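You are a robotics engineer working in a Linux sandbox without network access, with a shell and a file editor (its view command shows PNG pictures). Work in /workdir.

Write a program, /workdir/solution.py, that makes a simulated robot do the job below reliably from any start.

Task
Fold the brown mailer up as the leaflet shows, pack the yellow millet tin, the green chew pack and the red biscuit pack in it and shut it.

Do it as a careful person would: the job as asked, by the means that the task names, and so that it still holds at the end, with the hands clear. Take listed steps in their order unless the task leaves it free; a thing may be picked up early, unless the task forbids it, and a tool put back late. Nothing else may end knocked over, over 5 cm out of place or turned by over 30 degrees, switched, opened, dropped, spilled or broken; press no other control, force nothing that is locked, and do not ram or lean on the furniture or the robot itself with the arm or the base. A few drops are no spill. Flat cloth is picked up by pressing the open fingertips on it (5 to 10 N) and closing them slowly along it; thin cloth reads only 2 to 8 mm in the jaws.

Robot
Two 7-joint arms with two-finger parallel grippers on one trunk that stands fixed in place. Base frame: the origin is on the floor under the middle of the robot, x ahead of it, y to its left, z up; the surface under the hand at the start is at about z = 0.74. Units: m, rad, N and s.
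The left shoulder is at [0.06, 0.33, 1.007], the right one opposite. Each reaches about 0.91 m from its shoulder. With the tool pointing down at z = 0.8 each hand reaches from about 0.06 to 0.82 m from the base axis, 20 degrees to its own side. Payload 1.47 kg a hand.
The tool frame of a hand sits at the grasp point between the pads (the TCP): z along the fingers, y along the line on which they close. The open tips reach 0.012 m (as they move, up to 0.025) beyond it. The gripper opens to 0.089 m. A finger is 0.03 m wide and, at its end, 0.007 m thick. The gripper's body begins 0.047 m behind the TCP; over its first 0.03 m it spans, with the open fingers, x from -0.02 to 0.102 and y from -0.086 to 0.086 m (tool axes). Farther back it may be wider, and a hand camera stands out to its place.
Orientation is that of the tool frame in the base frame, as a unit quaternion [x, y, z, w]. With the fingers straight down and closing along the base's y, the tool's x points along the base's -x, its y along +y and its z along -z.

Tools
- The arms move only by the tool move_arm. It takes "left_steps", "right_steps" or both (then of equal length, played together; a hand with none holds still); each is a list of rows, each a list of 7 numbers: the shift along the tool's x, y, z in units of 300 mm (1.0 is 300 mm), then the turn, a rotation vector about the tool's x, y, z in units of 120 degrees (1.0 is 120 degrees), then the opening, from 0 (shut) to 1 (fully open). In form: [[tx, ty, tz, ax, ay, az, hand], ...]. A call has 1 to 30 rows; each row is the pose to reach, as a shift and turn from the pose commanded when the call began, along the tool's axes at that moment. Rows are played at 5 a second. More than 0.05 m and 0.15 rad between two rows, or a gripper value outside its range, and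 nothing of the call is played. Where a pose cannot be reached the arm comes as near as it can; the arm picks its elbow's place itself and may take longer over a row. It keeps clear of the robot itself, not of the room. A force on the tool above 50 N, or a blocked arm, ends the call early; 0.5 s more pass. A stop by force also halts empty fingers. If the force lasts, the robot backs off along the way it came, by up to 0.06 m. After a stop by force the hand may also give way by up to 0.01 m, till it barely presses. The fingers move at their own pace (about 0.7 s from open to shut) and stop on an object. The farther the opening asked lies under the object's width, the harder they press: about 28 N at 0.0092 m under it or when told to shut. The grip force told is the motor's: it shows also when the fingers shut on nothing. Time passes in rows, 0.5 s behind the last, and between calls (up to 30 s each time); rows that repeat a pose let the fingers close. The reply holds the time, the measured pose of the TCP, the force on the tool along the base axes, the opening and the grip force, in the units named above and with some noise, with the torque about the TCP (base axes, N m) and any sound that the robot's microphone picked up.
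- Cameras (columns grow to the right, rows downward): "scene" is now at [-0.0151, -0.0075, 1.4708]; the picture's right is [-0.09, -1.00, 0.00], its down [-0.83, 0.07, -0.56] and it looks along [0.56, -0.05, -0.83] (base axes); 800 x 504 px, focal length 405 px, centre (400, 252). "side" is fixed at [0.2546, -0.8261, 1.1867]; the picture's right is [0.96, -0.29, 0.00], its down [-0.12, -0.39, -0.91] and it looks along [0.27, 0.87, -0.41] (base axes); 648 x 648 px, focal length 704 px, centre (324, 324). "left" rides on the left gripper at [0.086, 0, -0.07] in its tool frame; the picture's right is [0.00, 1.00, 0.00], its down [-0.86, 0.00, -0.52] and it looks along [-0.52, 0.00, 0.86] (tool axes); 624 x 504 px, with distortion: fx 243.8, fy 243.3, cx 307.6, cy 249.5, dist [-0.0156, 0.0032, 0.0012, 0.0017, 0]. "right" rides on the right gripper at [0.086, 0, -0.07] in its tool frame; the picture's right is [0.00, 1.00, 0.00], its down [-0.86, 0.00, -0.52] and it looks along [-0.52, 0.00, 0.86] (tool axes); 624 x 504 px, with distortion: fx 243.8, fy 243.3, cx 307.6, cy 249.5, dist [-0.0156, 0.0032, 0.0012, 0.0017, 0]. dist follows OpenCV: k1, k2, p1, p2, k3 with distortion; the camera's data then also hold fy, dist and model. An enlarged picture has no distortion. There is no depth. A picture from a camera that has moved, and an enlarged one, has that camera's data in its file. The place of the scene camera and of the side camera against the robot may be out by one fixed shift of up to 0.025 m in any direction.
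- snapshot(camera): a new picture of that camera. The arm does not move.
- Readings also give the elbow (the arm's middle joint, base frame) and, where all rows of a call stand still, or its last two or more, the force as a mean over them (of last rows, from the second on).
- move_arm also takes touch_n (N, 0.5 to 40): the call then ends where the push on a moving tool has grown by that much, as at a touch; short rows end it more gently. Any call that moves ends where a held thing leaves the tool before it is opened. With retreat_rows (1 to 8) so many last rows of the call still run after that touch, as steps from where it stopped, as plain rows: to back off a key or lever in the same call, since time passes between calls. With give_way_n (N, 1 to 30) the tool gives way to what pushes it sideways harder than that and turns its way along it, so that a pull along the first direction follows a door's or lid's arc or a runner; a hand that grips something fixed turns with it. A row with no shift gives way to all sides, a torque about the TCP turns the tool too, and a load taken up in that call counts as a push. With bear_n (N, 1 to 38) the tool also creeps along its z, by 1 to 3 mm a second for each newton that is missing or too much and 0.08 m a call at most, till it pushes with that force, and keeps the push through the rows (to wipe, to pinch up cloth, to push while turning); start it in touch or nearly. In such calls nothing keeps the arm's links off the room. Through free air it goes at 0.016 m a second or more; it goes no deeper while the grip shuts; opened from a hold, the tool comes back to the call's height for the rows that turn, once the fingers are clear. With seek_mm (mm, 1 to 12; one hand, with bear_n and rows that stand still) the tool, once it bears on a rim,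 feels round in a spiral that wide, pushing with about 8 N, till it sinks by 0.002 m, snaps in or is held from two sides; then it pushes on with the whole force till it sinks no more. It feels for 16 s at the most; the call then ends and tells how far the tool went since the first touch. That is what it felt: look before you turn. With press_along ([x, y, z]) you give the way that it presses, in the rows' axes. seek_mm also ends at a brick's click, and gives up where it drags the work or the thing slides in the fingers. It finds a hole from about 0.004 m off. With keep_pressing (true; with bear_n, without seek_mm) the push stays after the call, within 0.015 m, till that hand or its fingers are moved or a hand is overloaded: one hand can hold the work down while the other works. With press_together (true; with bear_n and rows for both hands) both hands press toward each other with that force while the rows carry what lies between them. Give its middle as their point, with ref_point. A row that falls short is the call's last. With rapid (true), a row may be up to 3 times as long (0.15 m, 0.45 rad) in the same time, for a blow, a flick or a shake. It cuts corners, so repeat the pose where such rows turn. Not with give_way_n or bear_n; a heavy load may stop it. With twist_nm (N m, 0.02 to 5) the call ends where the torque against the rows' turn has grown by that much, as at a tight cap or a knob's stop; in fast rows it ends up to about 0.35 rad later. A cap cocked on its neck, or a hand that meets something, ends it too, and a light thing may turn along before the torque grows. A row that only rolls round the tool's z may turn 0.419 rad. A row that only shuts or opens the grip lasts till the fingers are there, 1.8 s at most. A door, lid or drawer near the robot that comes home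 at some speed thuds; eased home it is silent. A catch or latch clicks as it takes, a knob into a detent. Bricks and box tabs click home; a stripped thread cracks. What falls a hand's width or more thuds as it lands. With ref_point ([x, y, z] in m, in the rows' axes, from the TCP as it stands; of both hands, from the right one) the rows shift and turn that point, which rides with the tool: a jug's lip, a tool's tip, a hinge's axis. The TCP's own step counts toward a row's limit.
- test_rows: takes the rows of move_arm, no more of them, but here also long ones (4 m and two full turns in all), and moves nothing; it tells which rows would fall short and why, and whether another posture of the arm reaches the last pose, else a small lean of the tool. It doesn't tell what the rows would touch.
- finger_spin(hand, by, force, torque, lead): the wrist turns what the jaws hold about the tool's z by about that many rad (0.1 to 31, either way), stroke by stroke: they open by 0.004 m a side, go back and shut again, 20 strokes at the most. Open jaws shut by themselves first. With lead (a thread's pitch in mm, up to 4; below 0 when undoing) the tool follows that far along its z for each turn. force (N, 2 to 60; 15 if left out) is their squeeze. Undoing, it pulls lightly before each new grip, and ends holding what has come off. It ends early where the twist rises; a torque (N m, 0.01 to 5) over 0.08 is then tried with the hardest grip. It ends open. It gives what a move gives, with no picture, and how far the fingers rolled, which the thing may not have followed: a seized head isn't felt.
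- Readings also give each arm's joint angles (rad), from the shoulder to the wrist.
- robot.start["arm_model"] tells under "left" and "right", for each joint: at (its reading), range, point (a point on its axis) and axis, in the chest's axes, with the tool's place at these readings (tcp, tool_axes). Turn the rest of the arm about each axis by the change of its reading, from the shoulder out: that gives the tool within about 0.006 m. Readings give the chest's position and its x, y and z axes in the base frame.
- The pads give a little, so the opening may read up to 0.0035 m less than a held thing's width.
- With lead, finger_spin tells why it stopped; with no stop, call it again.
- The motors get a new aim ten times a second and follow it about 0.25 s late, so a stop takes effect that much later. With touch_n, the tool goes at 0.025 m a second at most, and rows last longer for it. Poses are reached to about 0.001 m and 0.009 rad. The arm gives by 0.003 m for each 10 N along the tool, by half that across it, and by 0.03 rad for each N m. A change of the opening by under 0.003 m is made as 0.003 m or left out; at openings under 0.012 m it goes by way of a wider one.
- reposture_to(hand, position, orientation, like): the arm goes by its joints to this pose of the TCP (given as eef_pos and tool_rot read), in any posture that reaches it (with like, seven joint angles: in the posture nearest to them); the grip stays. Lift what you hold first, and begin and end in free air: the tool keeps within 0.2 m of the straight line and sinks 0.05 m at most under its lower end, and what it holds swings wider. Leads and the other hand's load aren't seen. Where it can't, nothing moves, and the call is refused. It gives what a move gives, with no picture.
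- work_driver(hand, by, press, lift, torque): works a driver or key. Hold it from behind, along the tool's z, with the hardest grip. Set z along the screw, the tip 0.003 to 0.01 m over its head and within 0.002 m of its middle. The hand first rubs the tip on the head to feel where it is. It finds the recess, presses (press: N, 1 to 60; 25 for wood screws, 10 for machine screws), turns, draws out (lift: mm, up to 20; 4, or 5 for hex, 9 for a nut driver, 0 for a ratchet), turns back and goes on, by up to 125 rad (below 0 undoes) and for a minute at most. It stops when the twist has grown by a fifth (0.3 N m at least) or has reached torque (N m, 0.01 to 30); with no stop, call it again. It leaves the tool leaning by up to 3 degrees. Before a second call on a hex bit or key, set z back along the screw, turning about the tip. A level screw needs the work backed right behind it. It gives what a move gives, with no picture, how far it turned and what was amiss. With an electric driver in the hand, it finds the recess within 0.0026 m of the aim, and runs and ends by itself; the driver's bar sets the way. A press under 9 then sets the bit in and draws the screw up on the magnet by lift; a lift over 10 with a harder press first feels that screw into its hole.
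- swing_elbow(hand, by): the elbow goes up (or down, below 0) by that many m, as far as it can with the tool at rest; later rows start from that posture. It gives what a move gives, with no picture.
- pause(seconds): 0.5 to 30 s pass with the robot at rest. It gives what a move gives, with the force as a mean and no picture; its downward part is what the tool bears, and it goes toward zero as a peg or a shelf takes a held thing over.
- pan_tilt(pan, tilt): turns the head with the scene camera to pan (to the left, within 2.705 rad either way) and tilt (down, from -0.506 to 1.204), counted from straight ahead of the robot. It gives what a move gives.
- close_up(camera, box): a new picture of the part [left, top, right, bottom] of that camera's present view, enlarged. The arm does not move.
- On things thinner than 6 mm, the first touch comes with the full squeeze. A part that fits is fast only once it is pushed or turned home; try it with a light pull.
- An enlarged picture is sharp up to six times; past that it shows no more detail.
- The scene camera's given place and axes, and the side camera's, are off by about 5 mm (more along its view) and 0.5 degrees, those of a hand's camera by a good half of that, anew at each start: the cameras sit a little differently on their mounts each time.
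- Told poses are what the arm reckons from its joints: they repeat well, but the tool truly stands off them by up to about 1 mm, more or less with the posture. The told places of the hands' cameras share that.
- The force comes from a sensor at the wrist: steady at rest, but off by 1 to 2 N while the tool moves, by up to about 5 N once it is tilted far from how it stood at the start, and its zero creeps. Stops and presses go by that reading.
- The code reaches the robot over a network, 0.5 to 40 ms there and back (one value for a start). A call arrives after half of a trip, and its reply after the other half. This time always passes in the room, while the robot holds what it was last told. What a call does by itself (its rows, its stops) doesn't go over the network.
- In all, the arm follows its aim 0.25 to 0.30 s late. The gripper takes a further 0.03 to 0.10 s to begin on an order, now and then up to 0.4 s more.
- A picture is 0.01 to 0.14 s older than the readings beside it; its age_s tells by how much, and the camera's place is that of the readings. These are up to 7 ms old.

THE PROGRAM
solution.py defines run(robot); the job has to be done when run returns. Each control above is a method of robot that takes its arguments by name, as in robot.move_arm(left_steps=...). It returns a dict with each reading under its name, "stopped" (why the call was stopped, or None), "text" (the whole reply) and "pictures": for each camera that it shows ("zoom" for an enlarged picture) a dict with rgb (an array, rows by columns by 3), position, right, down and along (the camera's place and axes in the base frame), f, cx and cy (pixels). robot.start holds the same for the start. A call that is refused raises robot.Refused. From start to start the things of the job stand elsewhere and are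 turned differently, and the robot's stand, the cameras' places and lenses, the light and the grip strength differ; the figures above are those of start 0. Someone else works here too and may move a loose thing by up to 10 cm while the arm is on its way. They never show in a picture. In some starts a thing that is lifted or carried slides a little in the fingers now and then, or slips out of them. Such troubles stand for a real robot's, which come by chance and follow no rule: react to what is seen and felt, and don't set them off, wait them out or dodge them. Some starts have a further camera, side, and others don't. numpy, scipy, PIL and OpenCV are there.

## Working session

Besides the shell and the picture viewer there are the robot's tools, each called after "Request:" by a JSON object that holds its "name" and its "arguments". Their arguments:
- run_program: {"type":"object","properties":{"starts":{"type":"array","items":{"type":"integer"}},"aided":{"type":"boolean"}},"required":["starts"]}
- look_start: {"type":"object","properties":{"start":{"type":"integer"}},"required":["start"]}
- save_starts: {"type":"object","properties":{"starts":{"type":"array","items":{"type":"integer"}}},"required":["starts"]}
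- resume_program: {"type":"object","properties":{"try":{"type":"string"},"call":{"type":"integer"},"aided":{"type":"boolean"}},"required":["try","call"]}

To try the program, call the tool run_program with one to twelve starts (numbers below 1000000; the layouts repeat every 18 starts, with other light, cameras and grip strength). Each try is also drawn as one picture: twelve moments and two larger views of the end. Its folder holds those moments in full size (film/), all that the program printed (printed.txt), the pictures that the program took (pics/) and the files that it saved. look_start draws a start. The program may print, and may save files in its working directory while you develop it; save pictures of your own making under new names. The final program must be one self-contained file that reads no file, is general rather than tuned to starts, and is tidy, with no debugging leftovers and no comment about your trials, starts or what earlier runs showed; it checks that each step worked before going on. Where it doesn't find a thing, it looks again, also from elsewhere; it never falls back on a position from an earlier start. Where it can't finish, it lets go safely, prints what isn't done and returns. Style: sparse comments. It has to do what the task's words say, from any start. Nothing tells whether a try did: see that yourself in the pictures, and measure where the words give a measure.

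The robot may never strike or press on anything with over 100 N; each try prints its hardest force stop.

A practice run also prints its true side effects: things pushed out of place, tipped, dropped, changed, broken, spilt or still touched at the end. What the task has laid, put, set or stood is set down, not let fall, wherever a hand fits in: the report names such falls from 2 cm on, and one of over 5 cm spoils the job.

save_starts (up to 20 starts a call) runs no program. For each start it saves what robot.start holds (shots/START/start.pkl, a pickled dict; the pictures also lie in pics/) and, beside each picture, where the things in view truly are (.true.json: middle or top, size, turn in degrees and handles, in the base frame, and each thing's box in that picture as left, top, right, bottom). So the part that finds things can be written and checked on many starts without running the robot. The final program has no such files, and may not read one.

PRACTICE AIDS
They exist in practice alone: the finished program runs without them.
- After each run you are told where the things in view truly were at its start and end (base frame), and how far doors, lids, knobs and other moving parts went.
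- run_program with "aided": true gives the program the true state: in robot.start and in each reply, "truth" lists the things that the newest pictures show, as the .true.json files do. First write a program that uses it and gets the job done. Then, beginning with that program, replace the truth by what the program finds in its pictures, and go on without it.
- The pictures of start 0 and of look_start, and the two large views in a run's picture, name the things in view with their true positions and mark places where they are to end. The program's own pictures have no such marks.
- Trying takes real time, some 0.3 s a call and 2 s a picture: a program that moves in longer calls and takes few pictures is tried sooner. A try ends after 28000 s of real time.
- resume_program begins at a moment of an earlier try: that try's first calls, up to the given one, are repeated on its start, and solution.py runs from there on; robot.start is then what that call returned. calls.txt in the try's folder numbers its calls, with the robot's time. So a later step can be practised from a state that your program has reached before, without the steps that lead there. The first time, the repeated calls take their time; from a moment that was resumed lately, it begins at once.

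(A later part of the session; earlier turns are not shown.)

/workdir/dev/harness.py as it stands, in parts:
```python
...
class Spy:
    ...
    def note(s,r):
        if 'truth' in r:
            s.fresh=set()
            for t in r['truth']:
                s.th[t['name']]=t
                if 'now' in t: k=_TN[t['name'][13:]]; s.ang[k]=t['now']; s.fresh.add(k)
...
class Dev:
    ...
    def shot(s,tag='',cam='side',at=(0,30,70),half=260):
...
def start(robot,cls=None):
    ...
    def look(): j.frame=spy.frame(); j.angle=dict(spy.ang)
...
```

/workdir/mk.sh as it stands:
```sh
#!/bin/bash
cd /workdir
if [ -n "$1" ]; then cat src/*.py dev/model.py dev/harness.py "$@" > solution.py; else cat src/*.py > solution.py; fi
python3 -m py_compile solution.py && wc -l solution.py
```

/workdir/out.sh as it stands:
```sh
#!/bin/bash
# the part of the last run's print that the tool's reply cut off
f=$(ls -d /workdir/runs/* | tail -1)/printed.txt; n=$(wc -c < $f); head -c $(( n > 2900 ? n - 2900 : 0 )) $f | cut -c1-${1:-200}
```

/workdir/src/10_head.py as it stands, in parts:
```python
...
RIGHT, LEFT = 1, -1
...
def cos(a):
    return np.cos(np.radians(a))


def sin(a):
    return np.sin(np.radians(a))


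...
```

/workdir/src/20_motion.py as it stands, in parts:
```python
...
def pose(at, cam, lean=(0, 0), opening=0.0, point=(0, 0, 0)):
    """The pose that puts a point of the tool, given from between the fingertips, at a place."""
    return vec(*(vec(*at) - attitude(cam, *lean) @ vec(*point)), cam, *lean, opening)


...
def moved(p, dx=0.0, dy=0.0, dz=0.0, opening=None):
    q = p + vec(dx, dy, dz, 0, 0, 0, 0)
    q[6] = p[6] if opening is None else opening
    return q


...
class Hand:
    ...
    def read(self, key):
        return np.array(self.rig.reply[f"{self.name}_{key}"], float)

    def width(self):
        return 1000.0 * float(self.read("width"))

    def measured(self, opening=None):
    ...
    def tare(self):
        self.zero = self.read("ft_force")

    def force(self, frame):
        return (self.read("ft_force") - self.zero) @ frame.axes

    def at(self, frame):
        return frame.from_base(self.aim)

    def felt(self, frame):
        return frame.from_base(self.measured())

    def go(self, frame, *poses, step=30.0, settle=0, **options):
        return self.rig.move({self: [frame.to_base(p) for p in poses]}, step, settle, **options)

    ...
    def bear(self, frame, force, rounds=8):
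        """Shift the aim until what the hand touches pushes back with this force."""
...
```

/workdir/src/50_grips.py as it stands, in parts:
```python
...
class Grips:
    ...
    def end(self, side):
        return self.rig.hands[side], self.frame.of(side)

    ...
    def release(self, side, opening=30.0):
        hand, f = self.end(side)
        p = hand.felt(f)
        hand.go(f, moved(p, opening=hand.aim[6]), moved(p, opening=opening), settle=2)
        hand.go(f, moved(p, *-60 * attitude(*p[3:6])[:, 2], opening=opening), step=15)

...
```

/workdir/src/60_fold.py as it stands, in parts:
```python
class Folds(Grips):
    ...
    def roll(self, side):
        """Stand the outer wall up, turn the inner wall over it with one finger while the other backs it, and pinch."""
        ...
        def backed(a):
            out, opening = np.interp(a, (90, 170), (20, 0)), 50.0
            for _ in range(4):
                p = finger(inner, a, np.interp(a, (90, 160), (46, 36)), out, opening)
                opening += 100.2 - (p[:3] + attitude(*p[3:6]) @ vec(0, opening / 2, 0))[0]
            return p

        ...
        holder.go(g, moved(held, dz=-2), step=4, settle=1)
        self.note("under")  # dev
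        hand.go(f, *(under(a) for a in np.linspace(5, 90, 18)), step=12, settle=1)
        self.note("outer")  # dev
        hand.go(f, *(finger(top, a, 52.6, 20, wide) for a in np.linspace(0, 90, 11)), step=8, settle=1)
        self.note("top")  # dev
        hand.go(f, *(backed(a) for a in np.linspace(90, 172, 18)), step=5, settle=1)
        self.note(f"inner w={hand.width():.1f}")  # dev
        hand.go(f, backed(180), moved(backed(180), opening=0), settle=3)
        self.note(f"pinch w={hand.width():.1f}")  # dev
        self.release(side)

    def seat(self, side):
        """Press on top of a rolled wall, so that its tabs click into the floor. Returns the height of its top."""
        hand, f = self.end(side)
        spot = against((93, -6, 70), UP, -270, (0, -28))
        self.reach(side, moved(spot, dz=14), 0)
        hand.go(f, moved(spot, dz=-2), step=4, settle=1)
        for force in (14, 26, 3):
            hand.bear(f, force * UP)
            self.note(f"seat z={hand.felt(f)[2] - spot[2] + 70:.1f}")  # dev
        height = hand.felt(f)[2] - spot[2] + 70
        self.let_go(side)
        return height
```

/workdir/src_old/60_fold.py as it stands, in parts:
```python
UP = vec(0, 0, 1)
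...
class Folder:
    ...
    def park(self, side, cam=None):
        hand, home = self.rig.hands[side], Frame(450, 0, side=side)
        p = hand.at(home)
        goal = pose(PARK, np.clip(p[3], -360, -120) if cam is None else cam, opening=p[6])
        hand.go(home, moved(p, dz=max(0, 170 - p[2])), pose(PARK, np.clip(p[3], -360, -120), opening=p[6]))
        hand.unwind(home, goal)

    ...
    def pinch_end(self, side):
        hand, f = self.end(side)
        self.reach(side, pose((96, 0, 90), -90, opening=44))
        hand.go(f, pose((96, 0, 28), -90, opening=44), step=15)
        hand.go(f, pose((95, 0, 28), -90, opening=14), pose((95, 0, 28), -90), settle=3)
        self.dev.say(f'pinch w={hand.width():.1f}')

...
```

```bash
cd /workdir
python3 - <<'E'
s=open('src/60_fold.py').read()
a=s.index('        hand.go(f, backed(180), moved(')
s=s[:a]+'''        cage = pose((95, 14, 33), -270, (0, -35), 12.5)
        hand.go(f, cage, step=4, settle=2)
        hand.tare()
        self.note(f"cage w={hand.width():.1f}")  # dev
        for _ in range(8):
            hand.go(f, moved(hand.at(f), dz=-3), step=3, settle=1)
            self.note(f"down z={hand.felt(f)[2]:.1f}")  # dev
            if hand.force(f)[2] > 15:
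                break
        hand.go(f, moved(hand.at(f), opening=0), settle=3)
        self.note(f"pinch w={hand.width():.1f}")  # dev
        hand.bear(f, 28 * UP)
        self.note(f"pressed z={hand.felt(f)[2]:.1f}")  # dev
        self.release(side)
        self.note("released")  # dev

'''+s[s.index('    def seat('):]
open('src/60_fold.py','w').write(s)
E
cat > dev/t1.py <<'E'
def run(robot):
    j,spy=start(robot); h=j.rig.hands[RIGHT]; h.aim=h.measured(0.0)
    j.roll(LEFT); j.park(LEFT,-90); j.release(RIGHT); j.park(RIGHT,-270); j.look(); j.note('CHECK left')
    if j.angle['outer',LEFT]<85: return
    j.pinch_end(LEFT); j.look(); j.roll(RIGHT); j.park(RIGHT,-270); j.release(LEFT); j.park(LEFT,-360); j.look(); j.note('CHECK box')
    j.dev.shot('box',at=(0,0,90),half=220)
E
./mk.sh dev/t1.py; sed -n 151,153p runs/035_start0/calls.txt
```

```text
762 solution.py
151 332.4 s move_arm
152 334.9 s reposture_to
153 338.5 s move_arm
```

Request:
{"name": "resume_program", "arguments": {"try": "035_start0", "call": 152, "aided": true}}

```text
start 0: the program ran to its end; ended at 391 s after 27 calls; force stops 0; side effects: none; picture: runs/036_start0/film.png
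truly, at the start (base frame, m): brown mailer middle [0.453, -0.07, 0.741], turned -69.0 degrees; yellow millet tin middle [0.6, 0.274, 0.748], turned 97.0 degrees; brown mailer inside top [0.457, -0.068, 0.743], turned -69.0 degrees; green chew pack middle [0.386, -0.354, 0.748], turned 30.0 degrees; red biscuit pack middle [0.571, -0.404, 0.748], turned -151.0 degrees; brown mailer left wall top middle [0.393, 0.087, 0.741], turned to 0.0 degrees (shut 90.0, open 0.0); brown mailer left inner wall middle [0.38, 0.12, 0.741], turned to 0.0 degrees (shut 90.0, open 0.0); brown mailer left outer wall middle [0.406, 0.053, 0.741], turned to -0.0 degrees (shut 90.0, open 0.0); brown mailer right front ear middle [0.414, -0.213, 0.741], turned to -0.0 degrees (shut 90.0, open 0.0); brown mailer left front ear middle [0.328, 0.011, 0.741], turned to -0.0 degrees (shut 90.0, open 0.0); brown mailer left back ear middle [0.493, 0.074, 0.741], turned to 0.0 degrees (shut 90.0, open 0.0); brown mailer right outer wall middle [0.501, -0.192, 0.741], turned to -0.0 degrees (shut 90.0, open 0.0); brown mailer right wall top middle [0.514, -0.226, 0.741], turned to 0.0 degrees (shut 90.0, open 0.0); brown mailer right inner wall middle [0.527, -0.26, 0.741], turned to 0.0 degrees (shut 90.0, open 0.0); brown mailer front wall middle [0.37, -0.102, 0.741], turned to 0.0 degrees (shut 90.0, open 0.0); brown mailer left lid wing middle [0.579, 0.098, 0.741], turned to 0.0 degrees (shut 90.0, open 0.0)
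truly, at the end (base frame, m): brown mailer middle [0.502, -0.001, 0.741], turned -90.0 degrees; yellow millet tin middle [0.6, 0.274, 0.748], turned 97.0 degrees; brown mailer inside top [0.506, -0.001, 0.743], turned -90.0 degrees; green chew pack middle [0.386, -0.354, 0.748], turned 30.0 degrees; red biscuit pack middle [0.571, -0.404, 0.748], turned -151.0 degrees; brown mailer left wall top middle [0.501, 0.139, 0.796], turned to 39.7 degrees (shut 90.0, open 0.0); brown mailer right lid wing middle [0.586, -0.112, 0.86], turned to 1.2 degrees (shut 90.0, open 0.0); brown mailer left lid wing middle [0.585, 0.111, 0.859], turned to 0.0 degrees (shut 90.0, open 0.0); brown mailer left inner wall middle [0.502, 0.109, 0.812], turned to 66.8 degrees (shut 90.0, open 0.0); brown mailer right inner wall middle [0.503, -0.204, 0.743], turned to 0.1 degrees (shut 90.0, open 0.0); brown mailer right front ear middle [0.463, -0.097, 0.778], turned to 86.3 degrees (shut 90.0, open 0.0); brown mailer left front ear middle [0.462, 0.095, 0.778], turned to 87.2 degrees (shut 90.0, open 0.0); brown mailer left outer wall middle [0.502, 0.119, 0.767], turned to 50.8 degrees (shut 90.0, open 0.0); brown mailer right wall top middle [0.503, -0.168, 0.742], turned to 0.2 degrees (shut 90.0, open 0.0); brown mailer right back ear middle [0.542, -0.098, 0.778], turned to 83.1 degrees (shut 90.0, open 0.0); brown mailer left back ear middle [0.541, 0.098, 0.778], turned to 83.1 degrees (shut 90.0, open 0.0)
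truly, parts that move: brown mailer left wall top turns from 90 (shut) to 0 (open) degrees: 0 at the start, -0.4 to 69.9 on the way, 39.7 at the end; brown mailer left inner wall turns from 90 (shut) to 0 (open) degrees: 0 at the start, 0 to 115.4 on the way, 66.8 at the end; brown mailer left outer wall turns from 90 (shut) to 0 (open) degrees: -0 at the start, -0 to 90.3 on the way, 50.8 at the end; brown mailer right front ear turns from 90 (shut) to 0 (open) degrees: -0 at the start, -0.9 to 166.1 on the way, 86.3 at the end; brown mailer left front ear turns from 90 (shut) to 0 (open) degrees: -0 at the start, -0.9 to 167.5 on the way, 87.2 at the end; brown mailer left back ear turns from 90 (shut) to 0 (open) degrees: 0 at the start, -1 to 160.4 on the way, 83.1 at the end; brown mailer right outer wall turns from 90 (shut) to 0 (open) degrees: -0 at the start, -0 to 1 on the way, 0.6 at the end; brown mailer right wall top turns from 90 (shut) to 0 (open) degrees: 0 at the start, 0 to 0.2 on the way, 0.2 at the end
layout 0
#4 under d[-0.9  0.5]/0.1 tilt1 RfE=90 RbE=90 Rwing=1 front=92 back=86 lid=-2 LfE=86 Linner=5 Ltop=6 Louter=10 !r:body-Rwing8 !l:link-Linner7
#5 outer d[-0.9  0.4]/0.4 LfE=90 Louter=89 LbE=89 Fr[0.2 0.9 0.7]
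#6 top d[-0.3  0.4]/0.4 Linner=22 Ltop=68 Louter=90 Fr[0.9 0.9 1.6] Fl[-3.  -0.4  3.5]
  >>#7 stopped in row 19 (left hand): the held thing left the tool; the commanded pose is now the measured one
#8 inner w=16.3 d[0.1 0. ]/0.4 Linner=108 Ltop=63 Fr[ 1.4 -0.7  0.5] Fl[-1.   1.4  2.4] !aa17 !l:link-Louter4,link-Ltop5,body-Ltop6,body-Linner7
#9 cage w=10.3 d[-0.3  4. ]/-1.3 Linner=115 Fr[-0.4  2.4 -0.2] !aa20 !l:link-LfE7,link-Louter3,link-Ltop4,body-Ltop6,link-Linner6,body-Linner7
#10 down z=30.1 d[-0.3  3.4]/-1.3 Linner=114 Fr[-1.2  2.9 -0.4] Fl[1.5 0.8 0.1] !aa20 !l:body-front7,link-Louter5,body-Louter7,link-Ltop6,body-Ltop3,link-Linner8,body-Linner4
#11 down z=26.6 d[-0.3  2.7]/-1.1 Ltop=62 Fr[-0.5  0.2  2.2] Fl[1.  1.5 0.4] !aa20 !l:body-front4,link-LfE8,body-LfE6,link-Louter5,body-Louter4,link-Ltop6,body-Ltop0,link-Linner7,body-Linner0
#12 down z=23.8 d[-0.3  2. ]/-0.8 Linner=115 Fr[-0.5 -0.6  2.2] Fl[1.  1.6 0. ] !aa22 !l:body-front1,body-LfE4,link-Louter6,body-Louter1,link-Ltop7,body-Ltop0,link-Linner6,body-Linner1
#13 down z=23.2 d[-0.3  1.7]/-0.5 Linner=114 Ltop=63 Fr[-1.4  2.  -0.5] Fl[0.4 0.9 5.3] !aa22 !l:body-front2,body-LfE3,link-Louter6,body-Louter0,link-Ltop7,body-Ltop0,link-Linner6,body-Linner1
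#14 down z=22.3 d[-0.3  1.7]/-0.5 Linner=108 Ltop=68 Fr[-1.2  2.4 -0.6] Fl[ 0.  -1.8  9.7] !aa21 !l:body-front2,body-LfE2,link-Louter5,body-Louter0,link-Ltop7,body-Ltop0,link-Linner6,body-Linner0
#15 down z=21.9 d[-0.3  1.7]/-0.5 Linner=107 Ltop=70 Fr[-1.1  2.4 -0.6] Fl[-0.6 -2.8 15.1] !aa22 !l:body-front2,body-LfE2,link-Louter5,body-Louter0,link-Ltop7,body-Ltop0,link-Linner6,body-Linner0
#16 pinch w=9.5 d[-0.3  2.4]/-0.8 Linner=111 Fr[-0.5  1.8  1. ] Fl[-0.3 -2.1 16.9] !aa21 !l:body-front2,link-LfE7,body-LfE2,link-Louter4,body-Louter0,link-Ltop6,body-Ltop0,link-Linner5,body-Linner1
#19 pressed z=21.6 d[-0.3  2.4]/-0.8  Fr[-0.5  3.2  0.3] Fl[ 0.  -0.3 27.9] !aa22 !l:body-front2,link-LfE7,body-LfE2,link-Louter4,body-Louter1,link-Ltop6,body-Ltop0,link-Linner4,body-Linner1
#21 released d[-2.3 -2. ]/1.6 RbE=89 Linner=79 Ltop=44 Louter=83 Fr[-1.4  0.7  1.7] Fl[-1.   2.4  0.1]
#27 CHECK left d[0. 0.]/0.0 RfE=86 RbE=83 front=76 back=78 LfE=87 Linner=67 Ltop=40 Louter=51 LbE=83 Fr[-0.1  1.1 -4.2] Fl[-0.7  1.9 -0.8]
```

```bash
cd /workdir; ./out.sh 130
```

```text
(no output)
```

```bash
cd /workdir && grep erect runs/035_start0/printed.txt | cut -c1-150; cut -c1-170 runs/031_start0/printed.txt | head -12; ls runs/036_start0/film | tr '\n' ' '
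```

```text
#38 erect 84 z=66.1 d[0.2 0.2]/-0.1 front=82 back=69 Fl[-1.  -0.1  6.1]
#39 erect 76 z=60.9 d[0.2 0.2]/-0.1 front=90 LfE=88 back=81 lid=-1 Fl[ 0.3 -0.4  5.4] !l:link-lid4,link-Lwing0
#40 erect 68 z=59.4 d[0.2 0.2]/-0.1 front=92 back=83 LbE=84 Fl[-0.7 -1.5  9.3] !l:link-lid4,link-Lwing0
#41 erect 62 z=55.5 d[0.2 0.2]/-0.1 back=85 LbE=85 lid=-5 Fl[ 0.3 -0.3  8.5] !l:link-lid3,link-Lwing0
#42 erect 58 z=53.1 d[0.2 0.2]/-0.1  Fl[ 0.1 -2.4 12.4] !l:link-lid3,link-Lwing0
#6 press 8 z=70.7 d[ 0.  -0.3]/-0.0 Rwing=34 Lwing=-1 Ltop=73 RfE=79 RbE=74 Louter=90 Linner=106 LfE=90 LbE=90 lid=-1 front=83 back=83 Fl[-0.1 -0.7  6.7]
  >>#9 heard: click, click
#9 press 16 z=69.3 d[0. 0.]/0.1 Ltop=83 Linner=97 front=87 back=87 Fl[-1.2 -1.2 14.9]
#11 press 28 z=68.6 d[0. 0.]/0.1 Ltop=89 Linner=91 Fl[-1.4 -1.2 26.4]
#16 press 3 z=69.7 d[-1.  -1.3]/0.3 tilt1 back=88 Fr[0.1 0.9 0.3] Fl[1.  0.9 3.5]
#20 ear [101.3  22.1  61.7] d[-2.  -0.9]/0.0 Rwing=28 Fl[0.5 0.1 3.4] !r:link-Rwing0,body-Rwing0
#21 ear [100.9  20.8  59.6] d[-2.  -0.9]/0.0  Fl[0.7 0.1 3.6] !r:link-Rwing0,body-Rwing0
#22 ear [100.7  19.8  58.7] d[-2.  -0.9]/0.0  Fr[ 0.8 -1.6  4.4] Fl[0.6 0.2 3.3] !r:link-Rwing1,body-Rwing0
#23 ear [100.6  19.3  58.1] d[-2.  -0.9]/0.0  Fr[ 0.1 -1.6  6.5] Fl[0.7 0.4 3.2] !r:link-Rwing2,body-Rwing0
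#24 ear [100.5  18.4  57.6] d[-2.  -0.9]/0.0 Rwing=26 Fr[ 0.7 -3.1 10.7] Fl[0.8 0.6 3.1] !r:link-Rwing4,body-Rwing2
#25 ear [100.5  17.8  56.9] d[-2.  -0.9]/0.0 Rwing=25 Fr[ 1.  -5.3 14.4] Fl[0.9 0.7 2.9] !r:link-Rwing5,body-Rwing3
#26 ear [100.5  17.5  56.6] d[-2.  -0.9]/0.0  Fr[ 1.5 -4.9 17.3] Fl[0.9 0.9 3. ] !r:link-Rwing6,body-Rwing4
00_204s.png 01_217s.png 02_233s.png 03_246s.png 04_261s.png 05_275s.png 06_311s.png 07_328s.png 08_347s.png 09_367s.png 10_387s.png 11_391s.png 
```

View /workdir/runs/031_start0/shots.png

```text
The path /workdir/runs/031_start0/shots.png does not exist. Please provide a valid path.
```

```bash
cd /workdir && cat > dev/t1.py <<'E'
def run(robot):
    j,spy=start(robot); h=j.rig.hands[RIGHT]; h.aim=h.measured(0.0); hand,f=j.end(LEFT); hand.aim=hand.measured(12.5); o,g=j.end(RIGHT)
    def say(t):
        a=spy.ang; s=LEFT; A,B,C=a['outer',s],a['top',s],a['inner',s]
        x=98.3+66.1*cos(A)+6.6*cos(A+B)+67*cos(A+B+C); z=1.45+66.1*sin(A)+6.6*sin(A+B)+67*sin(A+B+C)
        print(t,f"w={hand.width():.1f} z={hand.felt(f)[2]:.1f} F={hand.force(f)} {A} {B} {C} tab {x:.1f} {z:.1f} walls {a['front']} {a['back']}",''.join('*' for k in (('top',s),('inner',s),'front','back') if k in spy.fresh))
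    hand.go(f,moved(hand.at(f),dz=-11),step=3,settle=1); hand.bear(f,8*UP); say('8')
    o.go(g,moved(o.at(g),opening=20),settle=3); say('far open')
    for F in (16,28): hand.bear(f,F*UP,3); say(F)
    hand.go(f,moved(hand.at(f),opening=0),settle=3); say('pinch')
    hand.go(f,moved(hand.at(f),opening=14),settle=3); say('open')
    for F in (16,8,4,16,30): hand.bear(f,F*UP,3); say(F)
    j.dev.shot('in','scene',at=(-80,0,40),half=90)
    j.release(LEFT); say('rel')
E
./mk.sh dev/t1.py
```

```text
770 solution.py
```

Request:
{"name": "resume_program", "arguments": {"try": "036_start0", "call": 161, "aided": true}}

```text
start 0: the program crashed; ended at 361 s after 2 calls; force stops 0; side effects: treat mailer right front ear is still touched; treat mailer right back ear is still touched; treat mailer left roll is still touched; treat mailer left inner is still touched; picture: runs/037_start0/film.png
truly, at the start (base frame, m): brown mailer middle [0.453, -0.07, 0.741], turned -69.0 degrees; yellow millet tin middle [0.6, 0.274, 0.748], turned 97.0 degrees; brown mailer inside top [0.457, -0.068, 0.743], turned -69.0 degrees; green chew pack middle [0.386, -0.354, 0.748], turned 30.0 degrees; red biscuit pack middle [0.571, -0.404, 0.748], turned -151.0 degrees; brown mailer left wall top middle [0.393, 0.087, 0.741], turned to 0.0 degrees (shut 90.0, open 0.0); brown mailer left inner wall middle [0.38, 0.12, 0.741], turned to 0.0 degrees (shut 90.0, open 0.0); brown mailer left outer wall middle [0.406, 0.053, 0.741], turned to -0.0 degrees (shut 90.0, open 0.0); brown mailer right front ear middle [0.414, -0.213, 0.741], turned to -0.0 degrees (shut 90.0, open 0.0); brown mailer left front ear middle [0.328, 0.011, 0.741], turned to -0.0 degrees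 (shut 90.0, open 0.0); brown mailer left back ear middle [0.493, 0.074, 0.741], turned to 0.0 degrees (shut 90.0, open 0.0); brown mailer right outer wall middle [0.501, -0.192, 0.741], turned to -0.0 degrees (shut 90.0, open 0.0); brown mailer right wall top middle [0.514, -0.226, 0.741], turned to 0.0 degrees (shut 90.0, open 0.0); brown mailer right inner wall middle [0.527, -0.26, 0.741], turned to 0.0 degrees (shut 90.0, open 0.0); brown mailer front wall middle [0.37, -0.102, 0.741], turned to 0.0 degrees (shut 90.0, open 0.0); brown mailer left lid wing middle [0.579, 0.098, 0.741], turned to 0.0 degrees (shut 90.0, open 0.0)
truly, at the end (base frame, m): brown mailer middle [0.506, -0.001, 0.741], turned -91.0 degrees; yellow millet tin middle [0.6, 0.274, 0.748], turned 97.0 degrees; brown mailer inside top [0.51, -0.001, 0.743], turned -91.0 degrees; green chew pack middle [0.386, -0.354, 0.748], turned 30.0 degrees; red biscuit pack middle [0.571, -0.404, 0.748], turned -151.0 degrees; brown mailer left inner wall middle [0.507, 0.089, 0.778], turned to 110.5 degrees (shut 90.0, open 0.0); brown mailer left outer wall middle [0.508, 0.098, 0.775], turned to 89.9 degrees (shut 90.0, open 0.0); brown mailer left wall top middle [0.508, 0.095, 0.809], turned to 65.4 degrees (shut 90.0, open 0.0); brown mailer left front ear middle [0.477, 0.095, 0.773], turned to 89.5 degrees (shut 90.0, open 0.0); brown mailer right front ear middle [0.473, -0.095, 0.773], turned to 89.7 degrees (shut 90.0, open 0.0); brown mailer right back ear middle [0.537, -0.096, 0.775], turned to 90.1 degrees (shut 90.0, open 0.0); brown mailer left back ear middle [0.541, 0.094, 0.775], turned to 89.5 degrees (shut 90.0, open 0.0); brown mailer right outer wall middle [0.503, -0.132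, 0.742], turned to 0.7 degrees (shut 90.0, open 0.0); brown mailer right wall top middle [0.502, -0.168, 0.742], turned to 0.2 degrees (shut 90.0, open 0.0); brown mailer right lid wing middle [0.569, -0.113, 0.862], turned to 1.3 degrees (shut 90.0, open 0.0); brown mailer front wall middle [0.45, 0.001, 0.774], turned to 91.3 degrees (shut 90.0, open 0.0)
truly, parts that move: brown mailer left wall top turns from 90 (shut) to 0 (open) degrees: 0 at the start, -0.4 to 68.1 on the way, 65.4 at the end; brown mailer left inner wall turns from 90 (shut) to 0 (open) degrees: 0 at the start, 0 to 115.3 on the way, 110.5 at the end; brown mailer left outer wall turns from 90 (shut) to 0 (open) degrees: -0 at the start, -0 to 90.3 on the way, 89.9 at the end; brown mailer right front ear turns from 90 (shut) to 0 (open) degrees: -0 at the start, -0 to 90.4 on the way, 89.7 at the end; brown mailer left front ear turns from 90 (shut) to 0 (open) degrees: -0 at the start, -0 to 90 on the way, 89.5 at the end; brown mailer left back ear turns from 90 (shut) to 0 (open) degrees: 0 at the start, 0 to 89.8 on the way, 89.5 at the end; brown mailer right outer wall turns from 90 (shut) to 0 (open) degrees: -0 at the start, -0 to 1 on the way, 0.7 at the end; brown mailer right wall top turns from 90 (shut) to 0 (open) degrees: 0 at the start, 0 to 0.2 on the way, 0.2 at the end
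layout 0
Traceback (most recent call last):
  File "solution.py", line 763, in run
    hand.go(f,moved(hand.at(f),dz=-11),step=3,settle=1); hand.bear(f,8*UP); say('8')
                                                                            ~~~^^^^^
  File "solution.py", line 762, in say
    print(t,f"w={hand.width():.1f} z={hand.felt(f)[2]:.1f} F={hand.force(f)} {A} {B} {C} tab {x:.1f} {z:.1f} walls {a['front']} {a['back']}",''.join('*' for k in (('top',s),('inner',s),'front','back') if k in spy.fresh))
                                                                                                                                 ~^^^^^^^^
KeyError: 'back'
```

```bash
cd /workdir; ls; cat mk.sh; wc -l src/*.py dev/*.py
```

```text
__pycache__
dev
geo.py
mk.sh
out.sh
pics
runs
shots
solution.py
src
src_old
start0
summ.py
#!/bin/bash
cd /workdir
if [ -n "$1" ]; then cat src/*.py dev/model.py dev/harness.py "$@" > solution.py; else cat src/*.py > solution.py; fi
python3 -m py_compile solution.py && wc -l solution.py
   47 src/10_head.py
  188 src/20_motion.py
   61 src/30_blank.py
   96 src/50_grips.py
  204 src/60_fold.py
   16 dev/c1.py
   10 dev/c2.py
   23 dev/clr.py
   21 dev/e1.py
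   17 dev/e2.py
   20 dev/e3.py
   27 dev/e4.py
   31 dev/e5.py
   34 dev/e6.py
   14 dev/e7.py
   23 dev/edges.py
   92 dev/harness.py
   45 dev/ik.py
    6 dev/ik2.py
   82 dev/lib0.py
   68 dev/model.py
   11 dev/mont.py
   35 dev/off.py
   25 dev/p1.py
   15 dev/rect.py
   18 dev/sil.py
   14 dev/t1.py
    6 dev/t2.py
   13 dev/t3.py
   12 dev/tops.py
 1274 total
```

```bash
cd /workdir; cat src/10_head.py src/20_motion.py src/30_blank.py
```

```text
"""Fold the roll-end mailer, pack the three goods in it and shut it.

Lengths are mm and angles degrees. The mailer's frame has its origin on the table under the middle
of the floor panel, x to the right as seen from the front wall, y toward the lid and z up.
"""
import re

import cv2
import numpy as np
from scipy.spatial.transform import Rotation

RIGHT, LEFT = 1, -1
NAME = {RIGHT: "right", LEFT: "left"}
TABLE = 740.0
SPAN = 88.9
UP = np.array([0.0, 0.0, 1.0])
HALF = 1.45
FINGER = 5.5


class Failed(Exception):
    pass


def cos(a):
    return np.cos(np.radians(a))


def sin(a):
    return np.sin(np.radians(a))


def wrap(a):
    return (a + 180.0) % 360.0 - 180.0


def turn(axis, a):
    return Rotation.from_rotvec(np.radians(a) * np.asarray(axis, float)).as_matrix()


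def rz(a):
    return turn((0, 0, 1), a)


def vec(*v):
    return np.array(v, float)


# A pose is [x, y, z of the point between the fingertips, heading of the hand camera (not wrapped),
# lean of the hand toward x, lean toward y, opening].
def attitude(cam, lean_x=0.0, lean_y=0.0):
    return turn((-lean_y, lean_x, 0), 1.0) @ rz(cam) @ np.diag([1.0, -1.0, -1.0])


def tip_reach(opening):
    return np.sqrt(55.0 ** 2 - (opening / 2 - 9.0) ** 2) - 29.9


def tcp(p):
    axes = attitude(*p[3:6])
    return p[:3] - axes[:, 2] * tip_reach(p[6]), axes


def step_to(start, goal):
    (place, axes), (to, rot) = tcp(start), tcp(goal)
    spin = Rotation.from_matrix(axes.T @ rot).as_rotvec(degrees=True)
    return vec(*((to - place) @ axes / 300.0), *(spin / 120.0), np.clip(goal[6] / SPAN, 0, 1)).tolist()


def pose(at, cam, lean=(0, 0), opening=0.0, point=(0, 0, 0)):
    """The pose that puts a point of the tool, given from between the fingertips, at a place."""
    return vec(*(vec(*at) - attitude(cam, *lean) @ vec(*point)), cam, *lean, opening)


def against(point, normal, cam, lean=(0, 0), opening=0.0, finger=0):
    """The pose in which the fingertips, or the one on that side of the tool's y, just touch a face."""
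    x, y, z = vec(*normal) @ attitude(cam, *lean)
    middle = finger * (opening + FINGER) / 2
    stand = max(max(15.0 * abs(x) - (s * opening / 2 - middle) * y,
                    15.0 * abs(x) - (s * (opening / 2 + FINGER) - middle) * y,
                    8.0 * abs(x) - (s * (opening / 2 + 13.0) - middle) * y + 10.0 * z)
                for s in ([finger] if finger else [-1, 1]))
    return pose(vec(*point) + stand * vec(*normal), cam, lean, opening, (0, middle, 0))


def moved(p, dx=0.0, dy=0.0, dz=0.0, opening=None):
    q = p + vec(dx, dy, dz, 0, 0, 0, 0)
    q[6] = p[6] if opening is None else opening
    return q


class Frame:
    """A frame on the table. With side LEFT it is mirrored, so that one plan serves both ends."""

    def __init__(self, x=0.0, y=0.0, yaw=-90.0, side=RIGHT):
        self.origin, self.yaw, self.side = vec(x, y, TABLE), -90.0 + wrap(yaw + 90.0), side
        self.axes = rz(yaw) @ np.diag([side, 1.0, 1.0])

    def of(self, side):
        return Frame(*self.origin[:2], self.yaw, side)

    def heading(self, cam):
        return cam if self.side == RIGHT else -180.0 - cam

    def to_base(self, p):
        lean = self.axes[:2, :2] @ p[4:6]
        return vec(*(self.origin + self.axes @ p[:3]), self.heading(p[3]) + self.yaw, *lean, p[6])

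    def from_base(self, p):
        lean = self.axes[:2, :2].T @ p[4:6]
        return vec(*self.local(p[:3]), self.heading(p[3] - self.yaw), *lean, p[6])

    def local(self, points):
        return (np.asarray(points) - self.origin) @ self.axes

    def world(self, points):
        return np.asarray(points) @ self.axes.T + self.origin


class Hand:
    def __init__(self, rig, side):
        self.rig, self.side, self.name = rig, side, NAME[side]
        self.aim = self.zero = None
        self.load = None

    def read(self, key):
        return np.array(self.rig.reply[f"{self.name}_{key}"], float)

    def width(self):
        return 1000.0 * float(self.read("width"))

    def measured(self, opening=None):
        axes = Rotation.from_quat(self.read("tool_rot")).as_matrix()
        back = -axes[:, 2]
        tilt = np.degrees(np.arctan2(np.hypot(*back[:2]), back[2]))
        lean = back[:2] / max(np.hypot(*back[:2]), 1e-9) * tilt
        x = turn((-lean[1], lean[0], 0), -1.0) @ axes[:, 0]
        near = self.aim[3] if self.aim is not None else self.side * (-145 - np.degrees(self.read("joint angles")[6])) - 180
        cam = near + wrap(np.degrees(np.arctan2(x[1], x[0])) - near)
        opening = self.width() if opening is None else opening
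        return vec(*(1000.0 * self.read("eef_pos") - back * tip_reach(opening)), cam, *lean, opening)

    def tare(self):
        self.zero = self.read("ft_force")

    def force(self, frame):
        return (self.read("ft_force") - self.zero) @ frame.axes

    def at(self, frame):
        return frame.from_base(self.aim)

    def felt(self, frame):
        return frame.from_base(self.measured())

    def go(self, frame, *poses, step=30.0, settle=0, **options):
        return self.rig.move({self: [frame.to_base(p) for p in poses]}, step, settle, **options)

    def unwind(self, frame, goal):
        """Go to a pose in free air by the joints, ending with the elbow up."""
        goal = frame.to_base(moved(goal, opening=self.aim[6]))
        place, axes = tcp(goal)
        roll = np.radians(-247.0 - Frame(side=self.side).from_base(goal)[3])
        self.rig.reply = self.rig.robot.reposture_to(
            hand=self.name, position=(place / 1000).tolist(), orientation=Rotation.from_matrix(axes).as_quat().tolist(),
            like=[0.82, -0.37, -0.51, 2.28, -0.19, 1.19, float(roll)])
        self.aim = goal
        if self.rig.reply["stopped"]:
            self.rig.resync(self.rig.hands.values())
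            raise Failed("the arm was stopped on its way")

    def bear(self, frame, force, rounds=8):
        """Shift the aim until what the hand touches pushes back with this force."""
        for _ in range(rounds):
            excess = self.force(frame) - force
            if np.abs(excess).max() < 1.0 + 0.06 * np.linalg.norm(force):
                break
            self.go(frame, moved(self.at(frame), *np.clip(0.45 * excess, -8, 8)), step=4, settle=1)


class Rig:
    def __init__(self, robot):
        self.robot, self.reply = robot, robot.start
        self.hands = {side: Hand(self, side) for side in (RIGHT, LEFT)}
        for hand in self.hands.values():
            hand.aim = hand.measured()
            hand.tare()

    def move(self, plans, step=30.0, settle=0, **options):
        """Lead hands through equally long lists of poses. False if a touch that was asked for ended it."""
        hands = list(plans)
        goals = list(zip(*plans.values()))
        for _ in range(12):
            path, last = [], [h.aim for h in hands]
            for row in goals:
                need = max(max(np.linalg.norm((g - p)[:3]) / step, np.abs((g - p)[3:6]).sum() / 7.5,
                               abs((g - p)[6]) / 25.0) for g, p in zip(row, last))
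                n = max(1, int(np.ceil(need - 1e-6)))
                path += [[p + (g - p) * (k + 1) / n for g, p in zip(row, last)] for k in range(n)]
                last = row
            path += [last] * settle
            idle = {h: h.aim for h in self.hands.values() if h not in hands}
            goals = self.play(hands, path, options)
            if not goals:
                return True
            if "as much as was asked" in self.reply["stopped"]:
                return False
            if "held thing left" not in self.reply["stopped"] or any(h.load for h in hands):
                break
            # Card that slides off the fingers while it is folded ends the call and unloads both hands.
            hands += list(idle)
            goals = [[*row, *idle.values()] for row in goals]
        raise Failed(self.reply["stopped"])

    def play(self, hands, path, options):
        """Play rows of poses. Returns those that a stop has left over."""
        for start in range(0, len(path), 30):
            rows = path[start:start + 30]
            steps = {f"{hand.name}_steps": [step_to(hand.aim, row[i]) for row in rows] for i, hand in enumerate(hands)}
            self.reply = self.robot.move_arm(**steps, **options)
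            found = re.search(r"stopped in row (\d+)", self.reply["text"])
            done = min(int(found.group(1)), len(rows)) if found else len(rows)
            for hand, p in zip(hands, rows[done - 1]):
                hand.aim = p
            if self.reply["stopped"]:
                self.resync(hands if "as much as was asked" in self.reply["stopped"] else self.hands.values())
                return path[start + done - 1:]
            if "out of reach" in self.reply["text"]:
                self.resync(hands)
                raise Failed("out of reach")
        return []

    @staticmethod
    def resync(hands):
        for hand in hands:
            hand.aim = hand.measured(hand.aim[6])

def blank_panels():
    """name: (parent, point on the hinge, direction away from the hinge, outline), lying flat."""
    def both(half):
        return half + [(-x, y) for x, y in reversed(half)]

    ear = [(95, 59.5), (145, 59.5), (148, 62.5), (148, 106), (123, 118.5), (95, 120)]
    wing = [(87.4, 124.5), (98, 126), (110, 131.5), (123, 141), (135, 155), (145, 170), (145, 206), (87.4, 226)]
    notch = [(11, -122.3), (9.5, -116.8), (5.5, -112.8), (0.1, -111.3)]
    flap = [(83, 232), (83, 270), (81.3, 278.4), (76.6, 285.6), (69.4, 290.3), (61, 292)]
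    panels = {
        "floor": (None, (0, 0), (0, 0), both([(98.3, -56.3), (98.3, 56.3)])),
        "front": ("floor", (0, -56.3), (0, -1), both([(96.3, -56.3), (96.3, -122.3)] + notch)),
        "back": ("floor", (0, 56.3), (0, 1), both([(96.3, 56.3), (96.3, 122.8)])),
        "lid": ("back", (0, 122.8), (0, 1), both([(88, 122.8), (88, 232)])),
        "flap": ("lid", (0, 232), (0, 1), both(flap)),
    }
    for s in (RIGHT, LEFT):
        for name, parent, hinge, outline in (
                ("front ear", "front", 95, [(x, -y) for x, y in ear]),
                ("back ear", "back", 95, ear),
                ("wing", "lid", 87.4, wing),
                ("outer", "floor", 98.3, [(98.3, -57.8), (164.4, -57.8), (164.4, 57.8), (98.3, 57.8)]),
                ("top", ("outer", s), 164.4, [(164.4, -54.3), (171, -54.3), (171, 54.3), (164.4, 54.3)]),
                ("inner", ("top", s), 171, [(171, -54.3), (236, -51.5), (236, 51.5), (171, 54.3)])):
            panels[name, s] = (parent, (s * hinge, 0), (s, 0), [(s * x, y) for x, y in outline])
    return panels


PANELS = blank_panels()


def placements(angles):
    """Rotation and shift that take each panel from the flat blank to its place at these fold angles."""
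    out = {}
    for name, (parent, hinge, away, _) in PANELS.items():
        rot, shift = out.get(parent, (np.eye(3), np.zeros(3)))
        fold = turn((away[1], -away[0], 0), angles.get(name, 0.0))
        pivot = vec(*hinge, HALF)
        out[name] = rot @ fold, shift + rot @ (pivot - fold @ pivot)
    return out



class Crease:
    """A hinge seen end-on: a panel that lay along `away` folds toward `toward`."""

    def __init__(self, point, away, toward=(0, 0, 1)):
        self.point, self.away, self.toward = vec(*point), vec(*away), vec(*toward)

    def along(self, a):
        return self.away * cos(a) + self.toward * sin(a)

    def outward(self, a):
        return self.along(a - 90.0)

    def at(self, a, r, off=0.0):
        return self.point + r * self.along(a) + off * self.outward(a)

    def push(self, a, r, cam, lean=(0, 0), off=0.0):
        return against(self.at(a, r, HALF + off), self.outward(a), cam, lean)
```

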